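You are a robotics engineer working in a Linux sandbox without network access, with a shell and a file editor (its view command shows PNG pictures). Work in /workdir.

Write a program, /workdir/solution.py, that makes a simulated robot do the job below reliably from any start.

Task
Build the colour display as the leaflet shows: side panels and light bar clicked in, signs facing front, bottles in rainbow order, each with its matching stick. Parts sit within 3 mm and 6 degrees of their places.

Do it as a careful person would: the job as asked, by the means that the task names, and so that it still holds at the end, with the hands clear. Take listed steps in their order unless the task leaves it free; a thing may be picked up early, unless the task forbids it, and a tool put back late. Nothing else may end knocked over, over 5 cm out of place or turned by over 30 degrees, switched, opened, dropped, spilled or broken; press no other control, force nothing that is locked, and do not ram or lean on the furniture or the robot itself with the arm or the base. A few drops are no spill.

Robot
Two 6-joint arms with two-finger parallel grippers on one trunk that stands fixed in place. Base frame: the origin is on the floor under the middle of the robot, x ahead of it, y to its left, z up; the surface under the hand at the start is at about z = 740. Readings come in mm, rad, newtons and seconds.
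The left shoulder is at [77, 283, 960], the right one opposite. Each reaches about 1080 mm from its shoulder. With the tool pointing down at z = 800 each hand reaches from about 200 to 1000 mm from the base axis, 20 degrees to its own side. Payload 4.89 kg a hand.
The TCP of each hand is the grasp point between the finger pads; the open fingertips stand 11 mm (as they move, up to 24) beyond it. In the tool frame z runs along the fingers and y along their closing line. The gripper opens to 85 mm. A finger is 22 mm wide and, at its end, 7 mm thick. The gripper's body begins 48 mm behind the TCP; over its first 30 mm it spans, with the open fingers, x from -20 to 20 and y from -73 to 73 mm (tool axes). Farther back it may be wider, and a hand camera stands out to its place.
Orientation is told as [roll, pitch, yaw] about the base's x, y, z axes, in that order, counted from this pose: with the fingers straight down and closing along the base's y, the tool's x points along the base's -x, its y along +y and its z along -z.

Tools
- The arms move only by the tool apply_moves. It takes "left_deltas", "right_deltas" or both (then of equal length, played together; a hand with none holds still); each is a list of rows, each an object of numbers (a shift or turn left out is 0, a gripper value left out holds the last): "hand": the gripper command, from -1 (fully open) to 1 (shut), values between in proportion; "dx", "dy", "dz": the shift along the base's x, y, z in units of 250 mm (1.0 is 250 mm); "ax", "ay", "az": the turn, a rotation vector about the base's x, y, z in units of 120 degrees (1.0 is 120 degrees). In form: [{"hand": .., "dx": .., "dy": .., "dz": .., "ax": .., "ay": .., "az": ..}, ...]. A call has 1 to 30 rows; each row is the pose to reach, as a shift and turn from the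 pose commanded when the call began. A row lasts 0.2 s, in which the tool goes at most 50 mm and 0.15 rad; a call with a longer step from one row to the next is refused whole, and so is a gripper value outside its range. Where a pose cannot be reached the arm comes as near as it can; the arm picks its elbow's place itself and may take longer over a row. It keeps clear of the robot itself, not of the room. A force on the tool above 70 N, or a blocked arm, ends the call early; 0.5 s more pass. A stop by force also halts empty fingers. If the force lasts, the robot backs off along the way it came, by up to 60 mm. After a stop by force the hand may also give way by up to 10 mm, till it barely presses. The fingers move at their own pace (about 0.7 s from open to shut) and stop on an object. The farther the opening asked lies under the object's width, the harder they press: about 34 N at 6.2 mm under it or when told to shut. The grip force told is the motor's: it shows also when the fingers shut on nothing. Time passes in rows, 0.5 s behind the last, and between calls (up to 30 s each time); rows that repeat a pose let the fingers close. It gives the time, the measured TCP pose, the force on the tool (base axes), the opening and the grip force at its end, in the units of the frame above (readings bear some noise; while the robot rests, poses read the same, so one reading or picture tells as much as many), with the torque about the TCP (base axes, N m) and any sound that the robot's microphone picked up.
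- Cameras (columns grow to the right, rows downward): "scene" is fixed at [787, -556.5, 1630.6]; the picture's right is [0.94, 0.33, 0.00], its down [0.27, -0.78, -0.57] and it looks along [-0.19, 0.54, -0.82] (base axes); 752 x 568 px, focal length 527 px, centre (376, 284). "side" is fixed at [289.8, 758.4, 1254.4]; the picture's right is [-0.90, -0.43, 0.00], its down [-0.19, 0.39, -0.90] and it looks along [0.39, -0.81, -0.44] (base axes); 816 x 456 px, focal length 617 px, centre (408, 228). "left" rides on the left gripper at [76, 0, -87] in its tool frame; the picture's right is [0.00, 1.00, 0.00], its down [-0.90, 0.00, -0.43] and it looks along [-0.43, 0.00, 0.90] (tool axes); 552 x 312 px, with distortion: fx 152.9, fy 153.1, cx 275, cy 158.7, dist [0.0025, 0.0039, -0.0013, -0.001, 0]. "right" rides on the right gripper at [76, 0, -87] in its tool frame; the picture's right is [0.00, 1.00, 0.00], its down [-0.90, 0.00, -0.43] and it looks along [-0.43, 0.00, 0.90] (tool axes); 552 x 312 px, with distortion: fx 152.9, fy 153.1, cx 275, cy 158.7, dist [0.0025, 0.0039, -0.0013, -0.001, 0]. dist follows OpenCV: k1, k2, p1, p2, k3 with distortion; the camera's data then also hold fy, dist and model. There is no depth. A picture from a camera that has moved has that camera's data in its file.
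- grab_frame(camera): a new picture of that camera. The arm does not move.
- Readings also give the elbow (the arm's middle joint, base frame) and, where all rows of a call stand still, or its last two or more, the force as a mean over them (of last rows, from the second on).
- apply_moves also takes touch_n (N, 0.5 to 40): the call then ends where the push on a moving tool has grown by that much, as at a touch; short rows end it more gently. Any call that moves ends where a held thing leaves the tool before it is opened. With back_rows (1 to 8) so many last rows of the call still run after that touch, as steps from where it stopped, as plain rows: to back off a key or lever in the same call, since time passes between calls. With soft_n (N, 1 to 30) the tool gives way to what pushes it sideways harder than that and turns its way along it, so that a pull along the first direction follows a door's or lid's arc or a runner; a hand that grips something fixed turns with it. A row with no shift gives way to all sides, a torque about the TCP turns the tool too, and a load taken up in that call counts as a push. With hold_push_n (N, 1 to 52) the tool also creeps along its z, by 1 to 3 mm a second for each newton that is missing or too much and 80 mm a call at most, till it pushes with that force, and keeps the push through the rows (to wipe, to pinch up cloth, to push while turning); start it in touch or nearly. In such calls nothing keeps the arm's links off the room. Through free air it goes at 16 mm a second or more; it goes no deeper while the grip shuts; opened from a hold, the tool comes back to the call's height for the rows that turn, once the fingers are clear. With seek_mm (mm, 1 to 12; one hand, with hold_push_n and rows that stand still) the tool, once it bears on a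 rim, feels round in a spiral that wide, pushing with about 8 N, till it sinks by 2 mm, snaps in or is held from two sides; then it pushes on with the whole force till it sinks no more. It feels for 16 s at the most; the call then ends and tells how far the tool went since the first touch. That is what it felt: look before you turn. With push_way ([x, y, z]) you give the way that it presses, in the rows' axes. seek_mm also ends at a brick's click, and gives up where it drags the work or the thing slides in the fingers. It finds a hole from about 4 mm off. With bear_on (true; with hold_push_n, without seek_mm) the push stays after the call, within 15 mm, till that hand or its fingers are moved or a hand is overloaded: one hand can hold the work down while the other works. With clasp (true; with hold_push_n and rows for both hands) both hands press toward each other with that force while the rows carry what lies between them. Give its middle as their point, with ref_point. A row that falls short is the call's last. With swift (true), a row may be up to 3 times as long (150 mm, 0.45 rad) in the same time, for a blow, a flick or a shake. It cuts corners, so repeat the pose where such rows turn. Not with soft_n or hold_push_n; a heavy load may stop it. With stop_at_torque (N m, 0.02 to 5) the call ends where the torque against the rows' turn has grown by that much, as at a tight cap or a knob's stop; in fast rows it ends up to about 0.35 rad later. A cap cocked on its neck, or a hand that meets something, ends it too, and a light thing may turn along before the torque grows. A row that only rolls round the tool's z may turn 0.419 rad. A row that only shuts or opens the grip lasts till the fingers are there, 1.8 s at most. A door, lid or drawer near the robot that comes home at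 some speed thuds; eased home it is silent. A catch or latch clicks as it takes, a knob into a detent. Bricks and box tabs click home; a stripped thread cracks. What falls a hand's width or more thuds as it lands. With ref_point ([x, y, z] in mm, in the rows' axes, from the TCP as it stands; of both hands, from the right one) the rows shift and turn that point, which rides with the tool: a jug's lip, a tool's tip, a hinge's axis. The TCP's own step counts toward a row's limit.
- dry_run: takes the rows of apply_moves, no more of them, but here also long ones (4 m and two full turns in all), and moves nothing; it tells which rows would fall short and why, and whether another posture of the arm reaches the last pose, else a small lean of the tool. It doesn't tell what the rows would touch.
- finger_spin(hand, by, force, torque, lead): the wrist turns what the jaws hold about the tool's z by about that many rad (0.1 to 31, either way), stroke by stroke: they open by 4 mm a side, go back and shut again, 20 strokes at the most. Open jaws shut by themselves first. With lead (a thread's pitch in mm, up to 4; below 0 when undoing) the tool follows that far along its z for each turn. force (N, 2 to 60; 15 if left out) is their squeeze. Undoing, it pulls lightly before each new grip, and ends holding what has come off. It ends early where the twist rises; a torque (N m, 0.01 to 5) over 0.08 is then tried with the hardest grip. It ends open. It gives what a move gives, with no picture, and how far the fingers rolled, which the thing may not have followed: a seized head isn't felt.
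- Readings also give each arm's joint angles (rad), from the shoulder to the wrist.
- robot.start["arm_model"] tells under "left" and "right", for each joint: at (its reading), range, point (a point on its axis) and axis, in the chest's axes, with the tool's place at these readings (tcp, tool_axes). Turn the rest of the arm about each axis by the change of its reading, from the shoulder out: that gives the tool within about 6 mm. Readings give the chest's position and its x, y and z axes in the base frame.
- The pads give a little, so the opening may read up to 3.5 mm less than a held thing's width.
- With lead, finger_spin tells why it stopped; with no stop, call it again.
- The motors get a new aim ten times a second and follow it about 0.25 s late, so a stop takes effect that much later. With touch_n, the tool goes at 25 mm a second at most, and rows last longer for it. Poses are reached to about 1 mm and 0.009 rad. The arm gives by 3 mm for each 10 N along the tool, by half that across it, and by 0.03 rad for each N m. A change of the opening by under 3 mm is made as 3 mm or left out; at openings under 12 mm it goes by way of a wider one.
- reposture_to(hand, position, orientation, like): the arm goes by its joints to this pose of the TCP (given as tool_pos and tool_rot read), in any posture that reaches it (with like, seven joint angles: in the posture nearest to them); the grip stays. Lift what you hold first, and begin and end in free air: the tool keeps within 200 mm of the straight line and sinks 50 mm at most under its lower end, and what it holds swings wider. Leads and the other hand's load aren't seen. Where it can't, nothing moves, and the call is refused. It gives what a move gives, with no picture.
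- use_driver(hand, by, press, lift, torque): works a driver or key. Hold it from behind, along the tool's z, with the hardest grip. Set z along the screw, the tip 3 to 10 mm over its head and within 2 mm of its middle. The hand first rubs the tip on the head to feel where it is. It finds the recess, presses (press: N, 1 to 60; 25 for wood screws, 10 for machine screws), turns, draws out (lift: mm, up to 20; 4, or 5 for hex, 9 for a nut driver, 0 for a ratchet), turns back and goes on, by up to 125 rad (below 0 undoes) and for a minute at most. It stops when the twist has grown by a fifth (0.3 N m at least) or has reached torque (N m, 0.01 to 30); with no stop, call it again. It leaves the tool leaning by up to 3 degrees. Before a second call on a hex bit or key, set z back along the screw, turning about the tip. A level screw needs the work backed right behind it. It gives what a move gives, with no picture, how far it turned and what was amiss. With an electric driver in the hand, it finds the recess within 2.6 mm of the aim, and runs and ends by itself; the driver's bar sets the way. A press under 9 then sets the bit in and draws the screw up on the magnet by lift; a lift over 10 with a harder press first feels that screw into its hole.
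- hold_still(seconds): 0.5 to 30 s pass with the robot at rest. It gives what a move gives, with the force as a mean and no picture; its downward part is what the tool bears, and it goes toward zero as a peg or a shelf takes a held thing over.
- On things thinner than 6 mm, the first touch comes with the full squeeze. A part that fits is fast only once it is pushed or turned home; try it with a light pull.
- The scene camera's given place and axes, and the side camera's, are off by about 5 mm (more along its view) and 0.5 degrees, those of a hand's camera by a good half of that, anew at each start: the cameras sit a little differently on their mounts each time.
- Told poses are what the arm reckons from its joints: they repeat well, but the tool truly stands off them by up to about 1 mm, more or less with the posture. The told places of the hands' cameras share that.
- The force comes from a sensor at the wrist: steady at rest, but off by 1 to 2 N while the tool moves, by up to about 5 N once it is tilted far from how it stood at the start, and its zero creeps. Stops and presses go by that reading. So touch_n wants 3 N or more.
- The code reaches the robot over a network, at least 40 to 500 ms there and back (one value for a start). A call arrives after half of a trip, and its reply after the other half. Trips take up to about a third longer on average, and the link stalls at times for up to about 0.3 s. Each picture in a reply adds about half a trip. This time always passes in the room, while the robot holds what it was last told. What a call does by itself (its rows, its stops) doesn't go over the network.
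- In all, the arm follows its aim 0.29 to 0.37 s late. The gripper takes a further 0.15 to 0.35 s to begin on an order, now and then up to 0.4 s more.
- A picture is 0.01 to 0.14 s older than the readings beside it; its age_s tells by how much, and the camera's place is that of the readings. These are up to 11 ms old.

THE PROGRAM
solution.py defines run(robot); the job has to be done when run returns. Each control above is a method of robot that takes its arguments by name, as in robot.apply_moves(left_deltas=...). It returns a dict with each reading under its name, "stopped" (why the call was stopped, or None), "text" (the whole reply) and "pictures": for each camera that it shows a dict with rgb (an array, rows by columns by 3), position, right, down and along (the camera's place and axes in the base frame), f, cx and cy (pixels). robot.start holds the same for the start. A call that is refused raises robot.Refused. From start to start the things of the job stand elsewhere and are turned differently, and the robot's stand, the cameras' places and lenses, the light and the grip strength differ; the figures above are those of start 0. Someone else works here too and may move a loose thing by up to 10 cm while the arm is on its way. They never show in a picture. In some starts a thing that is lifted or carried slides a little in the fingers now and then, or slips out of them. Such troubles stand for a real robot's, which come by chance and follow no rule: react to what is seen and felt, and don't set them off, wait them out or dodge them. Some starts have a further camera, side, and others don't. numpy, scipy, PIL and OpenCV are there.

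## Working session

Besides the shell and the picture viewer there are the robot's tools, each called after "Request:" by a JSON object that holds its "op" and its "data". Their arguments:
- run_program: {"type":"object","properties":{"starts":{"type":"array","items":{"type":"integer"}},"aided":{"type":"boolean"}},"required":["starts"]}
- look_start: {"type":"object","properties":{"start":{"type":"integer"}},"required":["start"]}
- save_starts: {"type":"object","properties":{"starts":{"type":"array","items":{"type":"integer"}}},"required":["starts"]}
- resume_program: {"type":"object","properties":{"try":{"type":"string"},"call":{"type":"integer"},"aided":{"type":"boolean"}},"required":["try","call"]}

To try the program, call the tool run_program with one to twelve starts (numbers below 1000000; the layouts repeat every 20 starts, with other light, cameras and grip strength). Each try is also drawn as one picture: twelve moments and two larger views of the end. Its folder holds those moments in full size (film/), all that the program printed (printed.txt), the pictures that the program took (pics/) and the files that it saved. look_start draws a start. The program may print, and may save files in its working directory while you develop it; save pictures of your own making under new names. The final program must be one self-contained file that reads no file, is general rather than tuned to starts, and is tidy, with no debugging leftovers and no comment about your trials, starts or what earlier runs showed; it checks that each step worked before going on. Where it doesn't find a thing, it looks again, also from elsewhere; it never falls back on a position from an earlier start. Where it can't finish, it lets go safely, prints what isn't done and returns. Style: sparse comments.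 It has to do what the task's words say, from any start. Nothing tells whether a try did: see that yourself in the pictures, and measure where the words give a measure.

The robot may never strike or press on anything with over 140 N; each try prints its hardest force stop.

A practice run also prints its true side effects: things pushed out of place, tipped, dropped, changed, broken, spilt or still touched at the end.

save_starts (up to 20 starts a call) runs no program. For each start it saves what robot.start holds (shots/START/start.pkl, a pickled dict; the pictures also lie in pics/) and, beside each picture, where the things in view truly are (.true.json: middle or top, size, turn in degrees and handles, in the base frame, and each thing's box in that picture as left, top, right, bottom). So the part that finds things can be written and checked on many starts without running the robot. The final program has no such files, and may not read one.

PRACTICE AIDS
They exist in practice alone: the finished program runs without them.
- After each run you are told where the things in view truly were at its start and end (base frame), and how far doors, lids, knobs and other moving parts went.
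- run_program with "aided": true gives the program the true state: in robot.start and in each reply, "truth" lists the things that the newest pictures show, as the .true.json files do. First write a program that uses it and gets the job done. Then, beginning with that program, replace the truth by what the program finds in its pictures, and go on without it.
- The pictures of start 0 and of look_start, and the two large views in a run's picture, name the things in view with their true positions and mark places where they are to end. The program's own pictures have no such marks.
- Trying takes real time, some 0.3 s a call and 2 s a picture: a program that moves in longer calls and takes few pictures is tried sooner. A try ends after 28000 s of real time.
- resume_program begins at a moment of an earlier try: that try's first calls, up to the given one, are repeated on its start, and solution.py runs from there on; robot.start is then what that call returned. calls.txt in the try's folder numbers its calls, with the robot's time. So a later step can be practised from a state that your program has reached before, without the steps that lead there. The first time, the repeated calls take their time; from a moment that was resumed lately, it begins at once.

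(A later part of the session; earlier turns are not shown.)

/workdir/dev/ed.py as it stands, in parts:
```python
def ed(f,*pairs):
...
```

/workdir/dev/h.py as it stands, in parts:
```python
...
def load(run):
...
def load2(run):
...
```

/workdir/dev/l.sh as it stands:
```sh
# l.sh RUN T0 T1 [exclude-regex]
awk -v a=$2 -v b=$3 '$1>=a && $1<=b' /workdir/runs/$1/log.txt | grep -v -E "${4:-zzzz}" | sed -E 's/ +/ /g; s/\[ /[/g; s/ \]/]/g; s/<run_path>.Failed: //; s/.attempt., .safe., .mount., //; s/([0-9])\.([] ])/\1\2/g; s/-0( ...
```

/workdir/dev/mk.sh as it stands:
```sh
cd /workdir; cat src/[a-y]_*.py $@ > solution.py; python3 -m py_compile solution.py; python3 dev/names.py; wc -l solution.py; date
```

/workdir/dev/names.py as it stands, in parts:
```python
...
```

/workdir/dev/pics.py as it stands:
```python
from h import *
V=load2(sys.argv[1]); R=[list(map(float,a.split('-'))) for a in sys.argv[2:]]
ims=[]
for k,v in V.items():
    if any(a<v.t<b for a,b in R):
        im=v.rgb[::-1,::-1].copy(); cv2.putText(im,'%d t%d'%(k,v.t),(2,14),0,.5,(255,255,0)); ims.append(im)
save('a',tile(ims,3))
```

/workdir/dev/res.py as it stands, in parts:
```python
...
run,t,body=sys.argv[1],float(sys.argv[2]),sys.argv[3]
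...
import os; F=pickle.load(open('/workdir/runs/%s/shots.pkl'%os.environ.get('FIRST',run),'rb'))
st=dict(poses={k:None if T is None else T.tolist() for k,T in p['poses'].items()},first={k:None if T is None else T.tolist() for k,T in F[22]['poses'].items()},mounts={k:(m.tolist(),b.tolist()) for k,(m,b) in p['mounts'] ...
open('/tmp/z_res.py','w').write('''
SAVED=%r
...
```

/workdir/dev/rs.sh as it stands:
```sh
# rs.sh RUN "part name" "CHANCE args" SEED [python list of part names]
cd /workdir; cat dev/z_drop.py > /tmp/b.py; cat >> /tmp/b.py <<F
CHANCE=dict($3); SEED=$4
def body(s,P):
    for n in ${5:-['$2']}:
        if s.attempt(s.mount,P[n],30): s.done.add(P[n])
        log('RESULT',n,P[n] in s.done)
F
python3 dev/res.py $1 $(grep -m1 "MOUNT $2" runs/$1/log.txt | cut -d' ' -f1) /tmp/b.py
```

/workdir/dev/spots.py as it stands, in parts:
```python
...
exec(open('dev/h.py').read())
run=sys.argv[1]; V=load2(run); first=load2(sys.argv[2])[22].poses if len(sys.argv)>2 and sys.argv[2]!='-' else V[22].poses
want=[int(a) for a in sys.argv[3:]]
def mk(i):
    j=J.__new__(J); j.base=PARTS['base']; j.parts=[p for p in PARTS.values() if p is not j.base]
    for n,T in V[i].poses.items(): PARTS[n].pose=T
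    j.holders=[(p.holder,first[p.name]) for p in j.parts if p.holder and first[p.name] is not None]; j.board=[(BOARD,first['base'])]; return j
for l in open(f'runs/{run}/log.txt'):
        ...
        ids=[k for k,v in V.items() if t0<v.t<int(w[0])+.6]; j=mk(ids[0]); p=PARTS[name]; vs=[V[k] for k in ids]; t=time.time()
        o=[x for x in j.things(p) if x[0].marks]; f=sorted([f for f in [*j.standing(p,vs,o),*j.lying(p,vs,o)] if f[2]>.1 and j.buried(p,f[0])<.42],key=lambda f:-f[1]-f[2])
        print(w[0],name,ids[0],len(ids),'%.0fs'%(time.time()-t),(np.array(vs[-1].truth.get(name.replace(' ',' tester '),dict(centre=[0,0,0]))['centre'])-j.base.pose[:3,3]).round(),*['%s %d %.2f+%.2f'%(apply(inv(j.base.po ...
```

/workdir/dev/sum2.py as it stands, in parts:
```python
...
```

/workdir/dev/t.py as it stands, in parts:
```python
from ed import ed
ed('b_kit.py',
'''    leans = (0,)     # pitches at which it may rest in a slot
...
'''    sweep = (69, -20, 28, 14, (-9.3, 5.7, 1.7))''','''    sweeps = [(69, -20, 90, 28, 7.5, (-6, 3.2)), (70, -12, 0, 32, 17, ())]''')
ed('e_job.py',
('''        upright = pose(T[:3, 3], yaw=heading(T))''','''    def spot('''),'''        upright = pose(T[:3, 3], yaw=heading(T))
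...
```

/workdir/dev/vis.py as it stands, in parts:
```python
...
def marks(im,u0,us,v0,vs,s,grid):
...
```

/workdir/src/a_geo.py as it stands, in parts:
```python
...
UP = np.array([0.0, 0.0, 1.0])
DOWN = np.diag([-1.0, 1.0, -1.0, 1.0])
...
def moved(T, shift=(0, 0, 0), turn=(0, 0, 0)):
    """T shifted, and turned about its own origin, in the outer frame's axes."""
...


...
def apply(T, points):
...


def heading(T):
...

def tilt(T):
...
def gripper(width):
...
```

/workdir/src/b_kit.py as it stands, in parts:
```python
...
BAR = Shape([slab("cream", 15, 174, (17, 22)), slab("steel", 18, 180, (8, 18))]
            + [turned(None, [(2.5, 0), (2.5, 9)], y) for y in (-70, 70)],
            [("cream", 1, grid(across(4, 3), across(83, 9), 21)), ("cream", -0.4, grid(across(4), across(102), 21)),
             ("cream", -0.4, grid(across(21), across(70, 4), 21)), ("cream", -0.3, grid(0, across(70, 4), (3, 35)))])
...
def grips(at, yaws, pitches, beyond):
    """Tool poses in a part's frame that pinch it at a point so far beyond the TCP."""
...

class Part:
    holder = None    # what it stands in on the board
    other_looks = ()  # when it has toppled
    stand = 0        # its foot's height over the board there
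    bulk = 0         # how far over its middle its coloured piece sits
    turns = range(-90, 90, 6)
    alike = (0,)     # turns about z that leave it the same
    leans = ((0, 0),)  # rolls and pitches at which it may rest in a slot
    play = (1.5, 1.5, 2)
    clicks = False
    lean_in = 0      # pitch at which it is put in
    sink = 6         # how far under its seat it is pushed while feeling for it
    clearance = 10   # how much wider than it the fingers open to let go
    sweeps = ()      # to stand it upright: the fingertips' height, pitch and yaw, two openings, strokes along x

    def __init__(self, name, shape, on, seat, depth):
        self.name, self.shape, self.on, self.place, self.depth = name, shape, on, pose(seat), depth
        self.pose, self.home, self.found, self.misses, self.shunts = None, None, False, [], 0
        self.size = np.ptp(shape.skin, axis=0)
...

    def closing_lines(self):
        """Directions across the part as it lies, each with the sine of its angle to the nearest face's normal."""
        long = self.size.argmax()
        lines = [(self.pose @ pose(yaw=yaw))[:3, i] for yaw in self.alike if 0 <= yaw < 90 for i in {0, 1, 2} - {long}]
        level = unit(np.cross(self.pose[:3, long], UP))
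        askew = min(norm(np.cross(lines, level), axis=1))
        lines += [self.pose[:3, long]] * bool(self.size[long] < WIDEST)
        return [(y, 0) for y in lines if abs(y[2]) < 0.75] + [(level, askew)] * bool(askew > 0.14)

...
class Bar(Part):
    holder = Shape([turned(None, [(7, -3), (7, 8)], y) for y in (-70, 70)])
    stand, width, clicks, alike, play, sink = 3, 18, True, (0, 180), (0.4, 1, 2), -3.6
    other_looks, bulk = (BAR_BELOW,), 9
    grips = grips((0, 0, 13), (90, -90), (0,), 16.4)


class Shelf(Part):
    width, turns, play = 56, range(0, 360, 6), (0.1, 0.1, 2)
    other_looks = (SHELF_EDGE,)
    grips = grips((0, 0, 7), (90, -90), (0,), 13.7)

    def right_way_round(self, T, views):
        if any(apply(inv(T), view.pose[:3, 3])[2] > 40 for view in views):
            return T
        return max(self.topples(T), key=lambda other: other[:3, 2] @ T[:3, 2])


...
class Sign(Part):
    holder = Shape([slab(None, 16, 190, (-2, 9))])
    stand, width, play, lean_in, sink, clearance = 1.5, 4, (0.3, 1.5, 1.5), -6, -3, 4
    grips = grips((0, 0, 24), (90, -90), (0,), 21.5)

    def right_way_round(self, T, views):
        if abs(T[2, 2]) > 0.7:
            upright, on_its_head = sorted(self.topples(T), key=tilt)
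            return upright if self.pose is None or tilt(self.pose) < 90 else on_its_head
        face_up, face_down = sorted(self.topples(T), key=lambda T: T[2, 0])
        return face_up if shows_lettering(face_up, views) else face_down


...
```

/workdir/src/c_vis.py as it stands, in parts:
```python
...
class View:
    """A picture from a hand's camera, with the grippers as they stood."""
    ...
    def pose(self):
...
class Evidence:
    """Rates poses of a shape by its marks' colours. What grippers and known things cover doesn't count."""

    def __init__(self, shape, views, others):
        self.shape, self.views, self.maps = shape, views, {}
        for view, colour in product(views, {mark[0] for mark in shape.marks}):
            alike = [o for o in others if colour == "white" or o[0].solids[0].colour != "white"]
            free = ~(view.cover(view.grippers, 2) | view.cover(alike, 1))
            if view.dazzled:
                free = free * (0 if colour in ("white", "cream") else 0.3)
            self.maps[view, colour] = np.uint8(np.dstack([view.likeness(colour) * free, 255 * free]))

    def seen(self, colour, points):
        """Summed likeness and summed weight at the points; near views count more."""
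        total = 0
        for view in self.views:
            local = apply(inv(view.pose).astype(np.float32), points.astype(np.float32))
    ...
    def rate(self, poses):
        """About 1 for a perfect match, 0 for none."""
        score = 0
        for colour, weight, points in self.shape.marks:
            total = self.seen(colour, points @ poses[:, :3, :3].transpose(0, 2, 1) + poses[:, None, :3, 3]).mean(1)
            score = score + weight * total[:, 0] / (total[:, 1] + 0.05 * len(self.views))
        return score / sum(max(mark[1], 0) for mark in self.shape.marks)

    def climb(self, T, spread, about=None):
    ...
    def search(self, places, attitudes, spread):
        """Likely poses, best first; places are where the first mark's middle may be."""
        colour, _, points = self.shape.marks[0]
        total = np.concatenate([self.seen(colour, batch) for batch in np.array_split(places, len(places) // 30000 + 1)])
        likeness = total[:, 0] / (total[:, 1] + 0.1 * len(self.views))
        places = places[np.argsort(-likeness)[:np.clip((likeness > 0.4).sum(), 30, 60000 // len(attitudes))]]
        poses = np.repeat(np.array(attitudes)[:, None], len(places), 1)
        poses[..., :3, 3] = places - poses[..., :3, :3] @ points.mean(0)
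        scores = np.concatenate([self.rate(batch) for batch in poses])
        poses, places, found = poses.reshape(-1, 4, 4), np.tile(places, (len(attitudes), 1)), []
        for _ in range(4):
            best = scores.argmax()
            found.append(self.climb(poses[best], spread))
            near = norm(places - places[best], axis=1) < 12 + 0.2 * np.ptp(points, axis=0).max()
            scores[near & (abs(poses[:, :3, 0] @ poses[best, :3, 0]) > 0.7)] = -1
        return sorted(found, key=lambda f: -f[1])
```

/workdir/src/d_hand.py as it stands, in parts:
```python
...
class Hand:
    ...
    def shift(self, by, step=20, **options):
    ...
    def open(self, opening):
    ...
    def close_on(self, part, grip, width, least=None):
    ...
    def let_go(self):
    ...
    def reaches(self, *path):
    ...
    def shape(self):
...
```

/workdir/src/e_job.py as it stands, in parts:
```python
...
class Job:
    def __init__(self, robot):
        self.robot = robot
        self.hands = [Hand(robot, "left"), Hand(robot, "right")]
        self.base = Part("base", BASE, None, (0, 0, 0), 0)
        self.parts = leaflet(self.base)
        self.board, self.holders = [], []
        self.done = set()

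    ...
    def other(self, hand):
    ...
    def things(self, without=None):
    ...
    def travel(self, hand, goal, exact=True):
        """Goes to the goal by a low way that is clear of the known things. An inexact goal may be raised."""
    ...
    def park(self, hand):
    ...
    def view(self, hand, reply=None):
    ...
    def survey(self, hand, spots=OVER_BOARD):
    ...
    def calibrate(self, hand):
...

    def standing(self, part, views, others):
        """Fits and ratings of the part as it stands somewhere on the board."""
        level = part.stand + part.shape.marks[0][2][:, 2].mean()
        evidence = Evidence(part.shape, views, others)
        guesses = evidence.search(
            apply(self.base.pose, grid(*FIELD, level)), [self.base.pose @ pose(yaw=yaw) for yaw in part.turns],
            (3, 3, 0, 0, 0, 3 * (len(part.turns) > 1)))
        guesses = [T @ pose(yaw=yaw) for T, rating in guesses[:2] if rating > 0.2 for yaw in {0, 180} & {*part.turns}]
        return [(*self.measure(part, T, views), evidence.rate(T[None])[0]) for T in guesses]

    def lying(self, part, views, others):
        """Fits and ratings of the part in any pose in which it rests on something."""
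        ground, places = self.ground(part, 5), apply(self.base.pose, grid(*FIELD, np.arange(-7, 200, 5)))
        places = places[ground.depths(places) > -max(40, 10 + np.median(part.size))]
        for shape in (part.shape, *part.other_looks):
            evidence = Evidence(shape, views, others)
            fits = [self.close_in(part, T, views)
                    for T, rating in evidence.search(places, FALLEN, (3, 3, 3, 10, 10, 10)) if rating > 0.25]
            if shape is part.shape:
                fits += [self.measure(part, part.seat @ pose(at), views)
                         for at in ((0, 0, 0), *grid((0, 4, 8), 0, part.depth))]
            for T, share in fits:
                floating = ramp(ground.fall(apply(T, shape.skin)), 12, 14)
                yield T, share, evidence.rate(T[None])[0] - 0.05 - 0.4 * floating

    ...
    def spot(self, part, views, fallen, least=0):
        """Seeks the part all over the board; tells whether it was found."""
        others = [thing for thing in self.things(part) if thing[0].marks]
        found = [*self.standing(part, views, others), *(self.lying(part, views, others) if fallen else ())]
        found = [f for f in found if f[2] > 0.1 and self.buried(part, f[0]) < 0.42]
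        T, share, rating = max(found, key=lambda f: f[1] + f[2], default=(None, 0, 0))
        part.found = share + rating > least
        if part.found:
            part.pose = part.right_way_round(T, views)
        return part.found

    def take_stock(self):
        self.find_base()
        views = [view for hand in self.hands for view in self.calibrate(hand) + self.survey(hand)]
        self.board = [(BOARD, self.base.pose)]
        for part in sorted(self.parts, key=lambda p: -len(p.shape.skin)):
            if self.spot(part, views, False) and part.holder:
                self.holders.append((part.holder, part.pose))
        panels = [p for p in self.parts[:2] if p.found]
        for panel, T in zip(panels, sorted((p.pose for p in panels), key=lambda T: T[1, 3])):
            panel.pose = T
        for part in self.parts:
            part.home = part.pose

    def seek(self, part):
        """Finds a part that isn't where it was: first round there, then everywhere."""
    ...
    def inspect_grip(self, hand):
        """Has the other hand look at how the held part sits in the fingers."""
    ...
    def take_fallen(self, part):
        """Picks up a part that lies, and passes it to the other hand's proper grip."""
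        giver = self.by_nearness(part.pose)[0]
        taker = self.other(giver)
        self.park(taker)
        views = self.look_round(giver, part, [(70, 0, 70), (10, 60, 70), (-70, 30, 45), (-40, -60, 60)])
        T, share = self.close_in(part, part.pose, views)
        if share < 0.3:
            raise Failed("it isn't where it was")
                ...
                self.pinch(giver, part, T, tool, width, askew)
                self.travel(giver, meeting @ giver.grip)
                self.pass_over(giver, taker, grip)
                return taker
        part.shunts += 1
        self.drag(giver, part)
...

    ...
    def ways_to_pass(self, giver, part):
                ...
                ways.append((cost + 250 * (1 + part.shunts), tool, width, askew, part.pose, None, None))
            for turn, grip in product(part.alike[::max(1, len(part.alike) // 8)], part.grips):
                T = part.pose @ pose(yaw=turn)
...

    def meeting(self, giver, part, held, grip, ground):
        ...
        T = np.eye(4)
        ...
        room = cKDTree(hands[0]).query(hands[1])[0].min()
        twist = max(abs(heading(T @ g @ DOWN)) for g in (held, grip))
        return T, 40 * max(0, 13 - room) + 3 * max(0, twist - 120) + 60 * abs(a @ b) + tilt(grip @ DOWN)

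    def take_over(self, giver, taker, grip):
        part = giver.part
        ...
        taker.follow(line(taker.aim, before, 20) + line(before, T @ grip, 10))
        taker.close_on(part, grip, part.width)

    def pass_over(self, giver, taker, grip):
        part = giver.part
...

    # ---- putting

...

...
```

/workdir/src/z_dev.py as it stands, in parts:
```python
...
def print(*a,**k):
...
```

Request:
{"op": "resume_program", "data": {"try": "023_start35", "call": 93, "aided": true}}

```text
start 35: the program ran to its end; ended at 675 s after 202 calls; force stops 2, the hardest at 97 N; side effects: none; picture: runs/033_start35/film.png
truly, at the start (base frame, mm): upper display shelf middle [779.0, 0.0, 756.0], turned -90.0 degrees; header sign middle [795.0, -278.0, 809.0], turned -90.0 degrees; red tester bottle middle [657.0, 210.0, 784.0], turned -115.0 degrees; orange tester bottle middle [592.0, 290.0, 784.0], turned -78.0 degrees; yellow tester bottle middle [657.0, 265.0, 784.0], turned -91.0 degrees; red tester stick middle [580.0, -333.0, 788.0], turned -90.0 degrees; orange tester stick middle [630.0, -264.0, 788.0], turned -90.0 degrees; yellow tester stick middle [580.0, -195.0, 788.0], turned -90.0 degrees; green tester bottle middle [592.0, 345.0, 784.0], turned -104.0 degrees; blue tester bottle middle [657.0, 320.0, 784.0], turned -67.0 degrees; purple tester bottle middle [592.0, 185.0, 784.0], turned -80.0 degrees; pink tester bottle middle [592.0, 235.0, 784.0], turned -93.0 degrees; green tester stick middle [580.0, -287.0, 788.0], turned -90.0 degrees; blue tester stick middle [630.0, -218.0, 788.0], turned -90.0 degrees; purple tester stick middle [630.0, -310.0, 788.0], turned -90.0 degrees; pink tester stick middle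 [580.0, -241.0, 788.0], turned -90.0 degrees
truly, at the end (base frame, mm): upper display shelf middle [785.0, 3.0, 756.0], turned -89.0 degrees; header sign middle [806.0, -275.0, 809.0], turned -89.0 degrees; red tester bottle middle [660.0, 211.0, 784.0], turned -114.0 degrees; orange tester bottle middle [594.0, 290.0, 784.0], turned -77.0 degrees; yellow tester bottle middle [659.0, 266.0, 784.0], turned -90.0 degrees; red tester stick middle [592.0, -333.0, 788.0], turned -89.0 degrees; orange tester stick middle [641.0, -263.0, 788.0], turned -89.0 degrees; yellow tester stick middle [590.0, -195.0, 788.0], turned -89.0 degrees; green tester bottle middle [593.0, 345.0, 784.0], turned -103.0 degrees; blue tester bottle middle [658.0, 321.0, 784.0], turned -66.0 degrees; purple tester bottle middle [595.0, 185.0, 784.0], turned -79.0 degrees; pink tester bottle middle [595.0, 235.0, 784.0], turned -92.0 degrees; green tester stick middle [591.0, -287.0, 788.0], turned -89.0 degrees; blue tester stick middle [640.0, -217.0, 788.0], turned -89.0 degrees; purple tester stick middle [642.0, -309.0, 788.0], turned -89.0 degrees; pink tester stick middle [590.0, -241.0, 788.0], turned -89.0 degrees
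light bar: dropped
light bar: the arm was stopped on its way
light bar: it is out of reach
Not done: light bar, shelf, header sign, red bottle, orange bottle, yellow bottle, red stick, orange stick, yellow stick, green bottle, blue bottle, purple bottle, pink bottle, green stick, blue stick, purple stick, pink stick, front sign
```

```bash
cd /workdir; python3 dev/sum2.py 033 99 | cut -c1-150 | head -90; grep MOVED runs/033*/log.txt | head -30
```

```text
== 033_start35
210 DROP light bar [29 -238 75 -0 -0 0]
224 SPOT light bar True [43 -277 2 0 0 0]
254 RECOVERED light bar
260 DROP light bar [-6 -130 36 -0 -0 0]
273 SPOT light bar False [-6 -130 36 -0 -0 0]
347 SPOT light bar True [-2 -141 37 -178 0 -163]
388 WAYS right [0 -141 35 -179 -5 -162] 1180 145 w18 a0 [659 -175 786 5 0 107] [538 -15 915 0 90 -90] [538 15 881 0 -90 -90]
420   !  the arm was stopped on its way  ['follow', 'follow']
434 OFF right [636.9 -103.9 821.4 -5.1 -0.2 -72.8] [-2.1 1.2 -0.4] [0.02 0.01 -0.02] [0.8 -0.4 -0.4]
452 SPOT light bar False [-4 -142 35 -179 -5 -163]
526 SPOT light bar True [-7 -141 36 -178 0 -163]
567 WAYS right [-4 -142 34 178 4 16] 1192 147 w18 a0 [659 -175 785 -5 0 -73] [542 -15 908 -0 -89 90] [542 15 874 -0 89 90]
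610 OFF left [540.7 14.7 875.5 -150.1 89.2 -59.6] [-0.13 35.38 -0.15] [0.01 -0. -0.] [-1.7 -1.7 1.5]
623 OFF right [526.4 -480.9 969.4 -0. -0. 0.5] [11.81 354.46 -47.86] [0.78 -1.07 1.07] [3.2 3.5 0.]
634 OFF left [691.9 0.7 824.8 0. -0. -89.5] [-65.61 3.59 25.44] [-0.58 0.44 1.3] [-0.4 0.4 -0.1]
636 OFF left [691.9 0.7 824.8 0. -0. -89.5] [-65.21 2.29 28.04] [-0.58 0.42 1.29] [-0.8 0.4 -0.1]
637   !  it is out of reach  ['follow', 'follow']
643 OFF left [689.5 -278.7 811.6 2.5 0.1 -89.8] [-61.71 274.76 43.95] [-0.6 0.44 1.28] [-1. 0.8 -0.1]
645 OFF left [689.5 -278.7 811.6 2.5 0.1 -89.8] [-60.11 263.56 44.85] [-0.59 0.4 1.25] [-1.3 0.6 0.3]
656 OFF left [517.4 479.1 969.4 -0. -0. 0.5] [106.46 -472.9 -97.66] [-0.58 -0.12 -0.23] [-0.8 -0.2 -0.2]
662   !  the arm was stopped on its way  ['follow', 'follow']
668 OFF left [517.4 479.1 969.4 -0. -0. 0.5] [114.16 -450.6 -97.66] [-0.64 -0.13 -0.2] [-0.3 0.3 1.3]
671   !  the arm was stopped on its way  ['follow', 'follow']
675 RESULT light bar False
420   MOVED upper display shelf [4. 2. 0.] -89.0 0
420   MOVED header sign [7. 2. 0.] -89.0 0
420   MOVED red tester stick [9. 0. 0.] -89.0 1
420   MOVED orange tester stick [8. 1. 0.] -89.0 1
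420   MOVED yellow tester stick [7. 0. 0.] -89.0 0
420   MOVED green tester stick [8. 0. 0.] -89.0 1
420   MOVED blue tester stick [7. 1. 0.] -89.0 0
420   MOVED purple tester stick [8. 1. 0.] -89.0 1
420   MOVED pink tester stick [7. 0. 0.] -89.0 0
```

```bash
cd /workdir; cat > /tmp/e.py <<'E'
import sys; sys.path.insert(0,'/workdir/dev')
from ed import ed
ed('b_kit.py','''

class Part:
''','''

def side_grips(height, beyond):
    return [pose((0, y, height), pitch=side) @ grip
            for grip in grips((0, 0, 0), (90, -90), (0,), beyond) for y in (-38, 38) for side in (-90, 90)]


class Part:
''',
'''    clicks = False
''','''    halfway = []     # grips by which it is turned over in two passes from hand to hand
    clicks = False
''',
'''    def closing_lines(self):''','''    def width_in(self, grip):
        points = apply(inv(grip), self.shape.skin)
        return np.ptp(points[(abs(points[:, 0]) < 11) & (points[:, 2] < 22), 1])

    def closing_lines(self):''',
'    grips = grips((0, 0, 13), (90, -90), (0,), 16.4)\n','    grips, halfway = grips((0, 0, 13), (90, -90), (0,), 16.4), side_grips(15, 14)\n',
'    grips = grips((0, 0, 7), (90, -90), (0,), 13.7)\n','    grips, halfway = grips((0, 0, 7), (90, -90), (0,), 13.7), side_grips(7, 26)\n',
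'    grips = grips((0, 0, 24), (90, -90), (0,), 21.5)\n','    grips, halfway = grips((0, 0, 24), (90, -90), (0,), 21.5), side_grips(14, 16)\n')
ed('e_job.py',
'''                self.travel(giver, meeting @ giver.grip)
                self.pass_over(giver, taker, grip)
                return taker
''','''                return self.pass_over(giver, meeting, grip)
''',
'len(part.alike) // 8)], part.grips):','len(part.alike) // 8)], part.grips + part.halfway):',
('        twist = max(abs(heading(T @ g @ DOWN))','    def take_over'),
'''        twist, lean = (max(abs(angle(T @ g @ DOWN)) for g in (held, grip)) for angle in (heading, tilt))
        return T, (40 * max(0, 13 - room) + 3 * max(0, twist - 120) + 40 * max(0, lean - 56) + 60 * abs(a @ b)
                   + tilt(grip @ DOWN))

''',
'taker.close_on(part, grip, part.width)','taker.close_on(part, grip, part.width_in(grip))',
('    def pass_over(','    # ---- putting'),
'''    def pass_over(self, giver, meeting, grip):
        """Passes the part from hand to hand till one has it in a proper grip; gives that hand."""
        part, taker = giver.part, self.other(giver)
        self.travel(giver, meeting @ giver.grip)
        taker.opening = opening = part.width_in(grip) + 24
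        self.travel(taker, part.pose @ grip @ pose((0, 0, -70)))
        for tries_left in (2, 1, 0):
            try:
                self.take_over(giver, taker, grip)
                break
            except Failed:
                taker.shift(-60 * taker.aim[:3, 2])
                taker.open(opening)
                if not tries_left:
                    raise
        taker.source = pose(giver.source[:3, 3], yaw=heading(giver.source @ DOWN)) @ DOWN
        giver.let_go()
        giver.open(giver.width + 6)
        giver.shift(-60 * giver.aim[:3, 2])
        self.park(giver)
        if tilt(grip @ DOWN) > 45:
            ground = self.ground(part, 10)
            meeting, _, grip = min(((*self.meeting(taker, part, taker.grip, g, ground), g) for g in part.grips),
                                   key=lambda way: way[1])
            return self.pass_over(taker, meeting, grip)
        if part.home is not None and taker.reaches(moved(part.home @ grip, 60 * UP)):
            taker.source = part.home @ grip
        self.travel(taker, moved(part.seat @ grip, (part.depth + 30) * UP))
        self.inspect_grip(taker)
        return taker

''')
E
python3 /tmp/e.py; cd dev; python3 -c "
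from h import *
print([(n,[round(p.width_in(g),1) for g in p.grips+p.halfway[:1]]) for n,p in PARTS.items() if p.on])"; cd ..; bash dev/rs.sh 023_start35 "light bar" Bar=5 2
```

```text
[('right side panel', [np.float64(6.0), np.float64(6.0)]), ('left side panel', [np.float64(6.0), np.float64(6.0)]), ('light bar', [np.float64(18.0), np.float64(18.0), np.float64(14.0)]), ('shelf', [np.float64(56.0), np.float64(56.0), np.float64(14.0)]), ('header sign', [np.float64(4.0), np.float64(4.0)]), ('red bottle', [np.float64(14.7), np.float64(14.7)]), ('orange bottle', [np.float64(14.7), np.float64(14.7)]), ('yellow bottle', [np.float64(14.7), np.float64(14.7)]), ('red stick', [np.float64(14.0), np.float64(14.0)]), ('orange stick', [np.float64(14.0), np.float64(14.0)]), ('yellow stick', [np.float64(14.0), np.float64(14.0)]), ('green bottle', [np.float64(14.7), np.float64(14.7)]), ('blue bottle', [np.float64(14.7), np.float64(14.7)]), ('purple bottle', [np.float64(14.7), np.float64(14.7)]), ('pink bottle', [np.float64(14.7), np.float64(14.7)]), ('green stick', [np.float64(14.0), np.float64(14.0)]), ('blue stick', [np.float64(14.0), np.float64(14.0)]), ('purple stick', [np.float64(14.0), np.float64(14.0)]), ('pink stick', [np.float64(14.0), np.float64(14.0)]), ('front sign', [np.float64(4.0), np.float64(4.0), np.float64(28.0)])]
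1690 solution.py
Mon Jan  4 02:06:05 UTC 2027
shot 30 t 192.1 call ['93', '192.1', 's', 'grab_frame']
```

Request:
{"op": "resume_program", "data": {"try": "023_start35", "call": 93, "aided": true}}

```text
start 35: the program ran to its end; ended at 683 s after 189 calls; force stops 0; side effects: none; picture: runs/034_start35/film.png
truly, at the start (base frame, mm): upper display shelf middle [779.0, 0.0, 756.0], turned -90.0 degrees; header sign middle [795.0, -278.0, 809.0], turned -90.0 degrees; red tester bottle middle [657.0, 210.0, 784.0], turned -115.0 degrees; orange tester bottle middle [592.0, 290.0, 784.0], turned -78.0 degrees; yellow tester bottle middle [657.0, 265.0, 784.0], turned -91.0 degrees; red tester stick middle [580.0, -333.0, 788.0], turned -90.0 degrees; orange tester stick middle [630.0, -264.0, 788.0], turned -90.0 degrees; yellow tester stick middle [580.0, -195.0, 788.0], turned -90.0 degrees; green tester bottle middle [592.0, 345.0, 784.0], turned -104.0 degrees; blue tester bottle middle [657.0, 320.0, 784.0], turned -67.0 degrees; purple tester bottle middle [592.0, 185.0, 784.0], turned -80.0 degrees; pink tester bottle middle [592.0, 235.0, 784.0], turned -93.0 degrees; green tester stick middle [580.0, -287.0, 788.0], turned -90.0 degrees; blue tester stick middle [630.0, -218.0, 788.0], turned -90.0 degrees; purple tester stick middle [630.0, -310.0, 788.0], turned -90.0 degrees; pink tester stick middle [580.0, -241.0, 788.0], turned -90.0 degrees
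truly, at the end (base frame, mm): upper display shelf middle [779.0, 0.0, 756.0], turned -90.0 degrees; header sign middle [795.0, -278.0, 809.0], turned -90.0 degrees; red tester bottle middle [657.0, 210.0, 784.0], turned -115.0 degrees; orange tester bottle middle [592.0, 290.0, 784.0], turned -78.0 degrees; yellow tester bottle middle [657.0, 265.0, 784.0], turned -91.0 degrees; red tester stick middle [580.0, -333.0, 788.0], turned -90.0 degrees; orange tester stick middle [630.0, -264.0, 788.0], turned -90.0 degrees; yellow tester stick middle [580.0, -195.0, 788.0], turned -90.0 degrees; green tester bottle middle [592.0, 345.0, 784.0], turned -104.0 degrees; blue tester bottle middle [657.0, 320.0, 784.0], turned -67.0 degrees; purple tester bottle middle [592.0, 185.0, 784.0], turned -80.0 degrees; pink tester bottle middle [592.0, 235.0, 784.0], turned -93.0 degrees; green tester stick middle [580.0, -287.0, 788.0], turned -90.0 degrees; blue tester stick middle [630.0, -218.0, 788.0], turned -90.0 degrees; purple tester stick middle [630.0, -310.0, 788.0], turned -90.0 degrees; pink tester stick middle [580.0, -241.0, 788.0], turned -90.0 degrees
light bar: dropped
light bar: it is out of reach
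light bar: the fingers didn't get it
Not done: light bar, shelf, header sign, red bottle, orange bottle, yellow bottle, red stick, orange stick, yellow stick, green bottle, blue bottle, purple bottle, pink bottle, green stick, blue stick, purple stick, pink stick, front sign
```

```bash
cd /workdir; python3 dev/sum2.py 034 99 | cut -c1-150 | head -90; grep MOVED runs/034*/log.txt | head -10
```

```text
== 034_start35
211 DROP light bar [1 -153 63 -0 -0 0]
224 SPOT light bar False [1 -153 62 -0 -0 0]
298 SPOT light bar True [205 -59 7 -40 -89 -136]
331 OFF right [938.9 -62.7 1009.6 -0. -10. -0.2] [-37.16 -0.5 -9.25] [0. 0.03 0.] [0.1 0.1 -1.1]
340 WAYS right [206 -59 4 -0 81 3] 276 95 w16 a0 [866 -7 768 0 0 -87] [511 -9 839 41 0 -0] [564 9 840 -41 -0 -0]
357 OFF right [865.8 -6.9 803.5 0. 0. -87.] [-0.8 0.06 2.29] [-0. -0. 0.] [-2. -0.6 4.4]
359 OFF right [865.8 -6.9 803.5 0. 0. -87.] [0.1 0.56 2.59] [-0. -0. 0.] [-2.1 -0.8 4.]
360   !  it is out of reach  ['follow', 'follow']
369 OFF right [954.6 -60. 1036.3 -0. -10. -0.2] [-55.33 40.05 -62.61] [0. -0. -0.] [0.1 0.4 -0.7]
373 SPOT light bar False [206 -59 4 -0 81 3]
453 SPOT light bar True [228 -55 17 -179 1 -176]
487 OFF right [946.2 -54.9 1023.4 -0. -10. -0.2] [-53.81 -1.78 -16.04] [0. 0.04 0.] [0.7 -0.2 -1.2]
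496 WAYS right [221 -16 16 -180 -12 3] 876 160 w18 a0 [870 -27 767 13 0 -87] [561 -11 840 45 0 -0] [514 11 839 -45 0 0]
519   !  the fingers didn't get it  ['pinch', 'close_on']
528 OFF right [961.8 -17.4 1050.2 -0. -10. -0.2] [-88.72 65.22 -114.81] [-0. -0. 0.] [0.5 -0.1 -0.9]
532 SPOT light bar False [221 -16 16 -180 -12 3]
613 SPOT light bar True [230 -60 17 179 -0 3]
646 OFF right [948.6 -64.6 1028.1 -0. -10. -0.2] [-54.11 0.14 -16.88] [0. 0.04 0.] [0.1 -0.2 -1.7]
655 WAYS right [224 -34 16 -179 13 -176] 890 167 w18 a0 [872 -45 768 14 0 -86] [561 -11 840 45 0 0] [514 11 838 -45 -0 -0]
680   !  the fingers didn't get it  ['pinch', 'close_on']
683 RESULT light bar False
```

```bash
cd /workdir/dev; python3 pics.py 034_start35 212-225 320-341 361-374; cd ..; bash dev/l.sh 034_start35 212 300 "fit measure" | grep -E "search|SPOT|STOP|SAYS" | head -30;  python3 dev/spots.py 034_start35 023_start35 224
```

```text
224 search [([837.0, -186.0, 752.0, -0.0, -0.0, -14.0], 0.35), ([511.0, 140.0, 752.0, -0.0, -0.0, -22.0], 0.34), ([839.0, -102.0, 752.0, -0.0, -0.0, -1.0], 0.33)]
224 search [([788.0, -172.0, 785.0, 10.0, -76.0, 147.0], 0.41), ([531.0, 149.0, 762.0, 162.0, -89.0, 175.0], 0.41), ([825.0, -193.0, 754.0, -11.0, 86.0, 11.0], 0.38)]
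224 search [([795.0, -17.0, 803.0, 90.0, -0.0, 90.0], 0.49), ([691.0, -128.0, 867.0, 96.0, 3.0, 93.0], 0.48), ([796.0, -313.0, 888.0, 1.0, 9.0, 92.0], 0.45)]
224 SPOT light bar False [1.7 -153.4 62.9 -0.2 -0.4 0.2] 
298 search [([834.0, 159.0, 752.0, -0.0, -0.0, -2.0], 0.19), ([838.0, 67.0, 752.0, -0.0, -0.0, -12.0], 0.17), ([843.0, -26.0, 752.0, -0.0, -0.0, -10.0], 0.16)]
298 search [([875.0, -65.0, 764.0, -174.0, -15.0, 176.0], 0.32), ([855.0, 172.0, 771.0, -178.0, -11.0, -178.0], 0.31), ([890.0, -64.0, 748.0, -148.0, -76.0, 144.0], 0.29)
298 search [([540.0, 1.0, 750.0, -180.0, -78.0, -0.0], 0.42), ([845.0, 85.0, 763.0, 167.0, 73.0, 178.0], 0.3), ([851.0, -84.0, 769.0, -167.0, -65.0, 4.0], 0.28)]
298 SPOT light bar True [205.7 -59.7 7.9 -40.1 -89.8 -136.2] 
224 | light bar | 2 | 3 | 15s | [-648.    1. -749.] | [  10. -210.   21.] 12 0.70+0.41 | [ 184. -182.   14.] 0 0.27+0.36 | [  47. -132.  103.] 88 0.42+0.19
```

View /workdir/v/a.png

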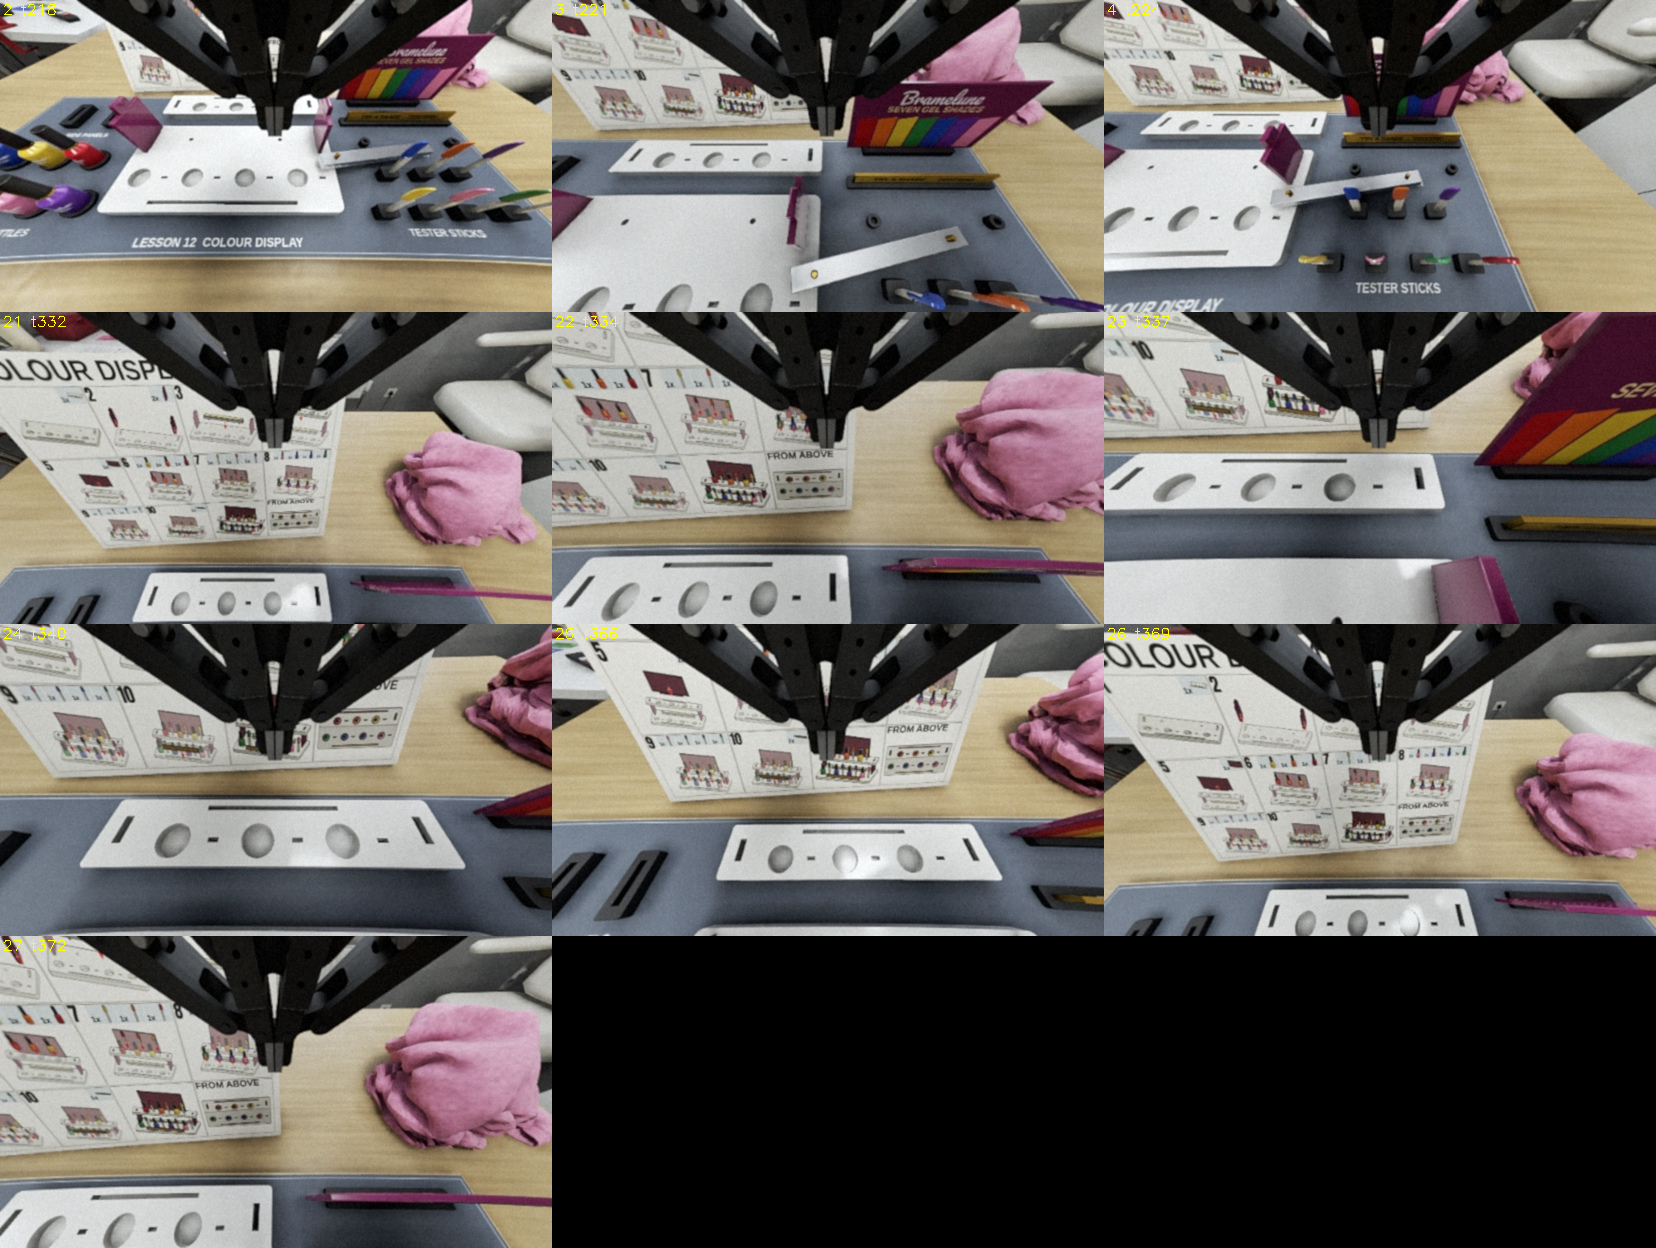

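```bash
cd /workdir; cat > /tmp/e.py <<'E'
import sys; sys.path.insert(0,'/workdir/dev')
from ed import ed
ed('c_vis.py',
('    """Rates poses of a shape by','        for view, colour in product'),
'''    """Rates poses of a shape by its marks' colours.

    What grippers and known things cover doesn't count, nor what the evidence from `before` shows as well.
    """

    def __init__(self, shape, views, others, before=None):
        self.shape, self.views, self.before, self.maps = shape, views, before, {}
''',
'''        return score / sum(max(mark[1], 0) for mark in self.shape.marks)
''','''        score = score / sum(max(mark[1], 0) for mark in self.shape.marks)
        return score - self.before.rate(poses).clip(0) if self.before else score

    def promise(self, places):
        """How much each place looks like the first mark."""
        batches = np.array_split(places, len(places) // 30000 + 1)
        total = np.concatenate([self.seen(self.shape.marks[0][0], batch) for batch in batches])
        likeness = total[:, 0] / (total[:, 1] + 0.1 * len(self.views))
        return likeness - 0.7 * self.before.promise(places) if self.before else likeness
''',
('        colour, _, points = self.shape.marks[0]','        places = places[np.argsort'),
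'''        points, likeness = self.shape.marks[0][2], self.promise(places)
''')
ed('e_job.py',
'self.board, self.holders = [], []','self.board, self.holders, self.first_sight = [], [], None',
'''            evidence = Evidence(shape, views, others)
''','''            evidence = Evidence(shape, views, others, None if part.home is None else Evidence(shape, *self.first_sight))
''',
'''        views = [view for hand in self.hands for view in self.calibrate(hand) + self.survey(hand)]
''','''        views, surveys = [], []
        for hand in self.hands:
            views += self.calibrate(hand)
            surveys += self.survey(hand)
''','self.spot(part, views, False) and','self.spot(part, views + surveys, False) and',
'''            part.home = part.pose
''','''            part.home = part.pose
        self.first_sight = surveys, [thing for thing in self.things() if thing[0].marks]
''',
'''    def standing(self, part, views, others):
''','''    def evidence(self, part, shape, views):
        before = None if part.home is None else Evidence(shape, *self.first_sight)
        return Evidence(shape, views, [thing for thing in self.things(part) if thing[0].marks], before)

    def standing(self, part, views):
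''','evidence = Evidence(part.shape, views, others)','evidence = self.evidence(part, part.shape, views)',
'Evidence(shape, views, others, None if part.home is None else Evidence(shape, *self.first_sight))','self.evidence(part, shape, views)',
'def lying(self, part, views, others)','def lying(self, part, views)',
'''        others = [thing for thing in self.things(part) if thing[0].marks]
        found = [*self.standing(part, views, others), *(self.lying(part, views, others) if fallen else ())]
''','''        found = [*self.standing(part, views), *(self.lying(part, views) if fallen else ())]
''')
ed('b_kit.py','''side_grips(15, 14)
''','''side_grips(15, 14)

    def right_way_round(self, T, views):
        if self.pose is None or abs(T[2, 2]) < 0.7 or all(view.dazzled for view in views):
            return T
        upright, on_its_head = sorted([T, T @ pose((0, 0, 30), pitch=180)], key=tilt)
        cream = Evidence(BAR, views, []).promise(apply(upright, BAR.marks[0][2])).mean()
        return upright if cream > 0.15 else on_its_head
''')
ed('../dev/spots.py',"j.standing(p,vs,o),*j.lying(p,vs,o)","j.standing(p,vs),*j.lying(p,vs)",
"first=load2(sys.argv[2])[22].poses if len(sys.argv)>2 and sys.argv[2]!='-' else V[22].poses","V0=load2(sys.argv[2]) if len(sys.argv)>2 and sys.argv[2]!='-' else V; first=V0[22].poses",
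"; return j","; j.first_sight=[V0[k] for k in (7,8,9,10,11,17,18,19,20,21)],[(PARTS[n].shape,T) for n,T in first.items() if T is not None]\n    for p in j.parts: p.home=first[p.name]\n    return j",
"tilt(T),a,b)","tilt(p.right_way_round(T,vs)),a,b)")
ed('../dev/res.py',"    body(s,","""    H={h.side:h for h in s.hands}; F=pickle.load(open(SAVED['file'],'rb')); vs=[]
    for k in (7,8,9,10,11,17,18,19,20,21):
        p=F[k]; p['rgb']=cv2.imdecode(np.frombuffer(p['rgb'],np.uint8),1)[...,::-1]; vs.append(View(p,H[p['cam']],[(gripper(round(w)),P) for P,w in p['hands'].values()]))
    s.first_sight=vs,[(q.shape,np.array(SAVED['first'][q.name])) for q in [s.base]+s.parts]
    body(s,""",",truth=p['truth'])",",truth=p['truth'],blob=base64.b64encode(pickle.dumps({k:F[k] for k in (7,8,9,10,11,17,18,19,20,21)})).decode())",
"pickle.load(open(SAVED['file'],'rb'))","pickle.loads(__import__('base64').b64decode(SAVED['blob']))")
E
python3 /tmp/e.py; (python3 dev/spots.py 034_start35 023_start35 224 298 &  python3 dev/spots.py 033_start35 023_start35 224 273 452; python3 dev/spots.py 032_start35 023_start35 362 593 740 867 1011 1160; wait)
```

```text
224 | light bar | 2 | 3 | 22s | [-648.    1. -749.] | [  44. -278.   14.] 0 0.74+0.78 | [  44. -278.   14.] 0 0.74+0.71 | [  44. -278.   14.] 0 0.74+0.71
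273 | light bar | 7 | 3 | 18s | [-647.    1. -750.] | [-139.  185.   14.] 0 0.22+0.52 | [ 174. -179.   14.] 0 0.16+0.52 | [  -3. -135.   38.] 0 0.39+0.16
452 | light bar | 30 | 3 | 21s | [-648.    1. -749.] | [-99. -46.   4.] 90 0.61+0.11 | [ 177. -173.   14.] 179 0.23+0.36 | [ 193. -176.   14.] 179 0.19+0.38
224 | light bar | 2 | 3 | 18s | [-648.    1. -749.] | [  10. -211.   27.] 165 0.58+0.37 | [ 184. -182.   14.] 179 0.23+0.36 | [-126.  159.   14.] 179 0.17+0.32
298 | light bar | 2 | 19 | 56s | [-648.    1. -749.] | [   9. -209.   16.] 175 0.65+0.24 | [   9. -209.   16.] 175 0.65+0.24 | [  11. -227.   25.] 145 0.55+0.21
362 | right side panel | 30 | 3 | 8s | [-647.    0. -749.] | [ 44. -98.  29.] 23 0.25+0.74 | [  49. -105.   35.] 158 0.17+0.77 | [  38. -112.   42.] 2 0.11+0.78
593 | left side panel | 62 | 3 | 8s | [-647.    0. -749.] | [ 56. 154.  15.] 71 0.82+0.90 | [ 58. 160.  17.] 56 0.26+0.87 | [ 50. 147.  42.] 7 0.25+0.70
740 | left side panel | 81 | 3 | 8s | [-647.    1. -749.] | [-27. 156.  27.] 89 0.60+0.62 | [-14. 157.  14.] 179 0.38+0.35 | [-13. 157.  27.] 90 0.25+0.46
867 | light bar | 97 | 3 | 19s | [-647.    1. -749.] | [-41. -64.  27.] 89 0.59+0.51 | [-42. -65.  41.] 90 0.62+0.22 | [ 212. -155.   14.] 0 0.17+0.44
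1011 | light bar | 120 | 3 | 16s | [-647.    1. -749.] | [-40. -64.  26.] 89 0.66+0.32 | [-164.  276.   14.] 0 0.15+0.53 | [-189.  207.   14.] 0 0.11+0.52
1160 | light bar | 143 | 3 | 19s | [-647.    1. -749.] | [-59. -58.  26.] 99 0.65+0.45 | [-44. -64.  38.] 94 0.53+0.37 | [-48. -68.  14.] 0 0.30+0.48
```

```bash
cd /workdir; bash dev/mk.sh src/z_dev.py
```

```text
1657 solution.py
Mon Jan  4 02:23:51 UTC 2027
```

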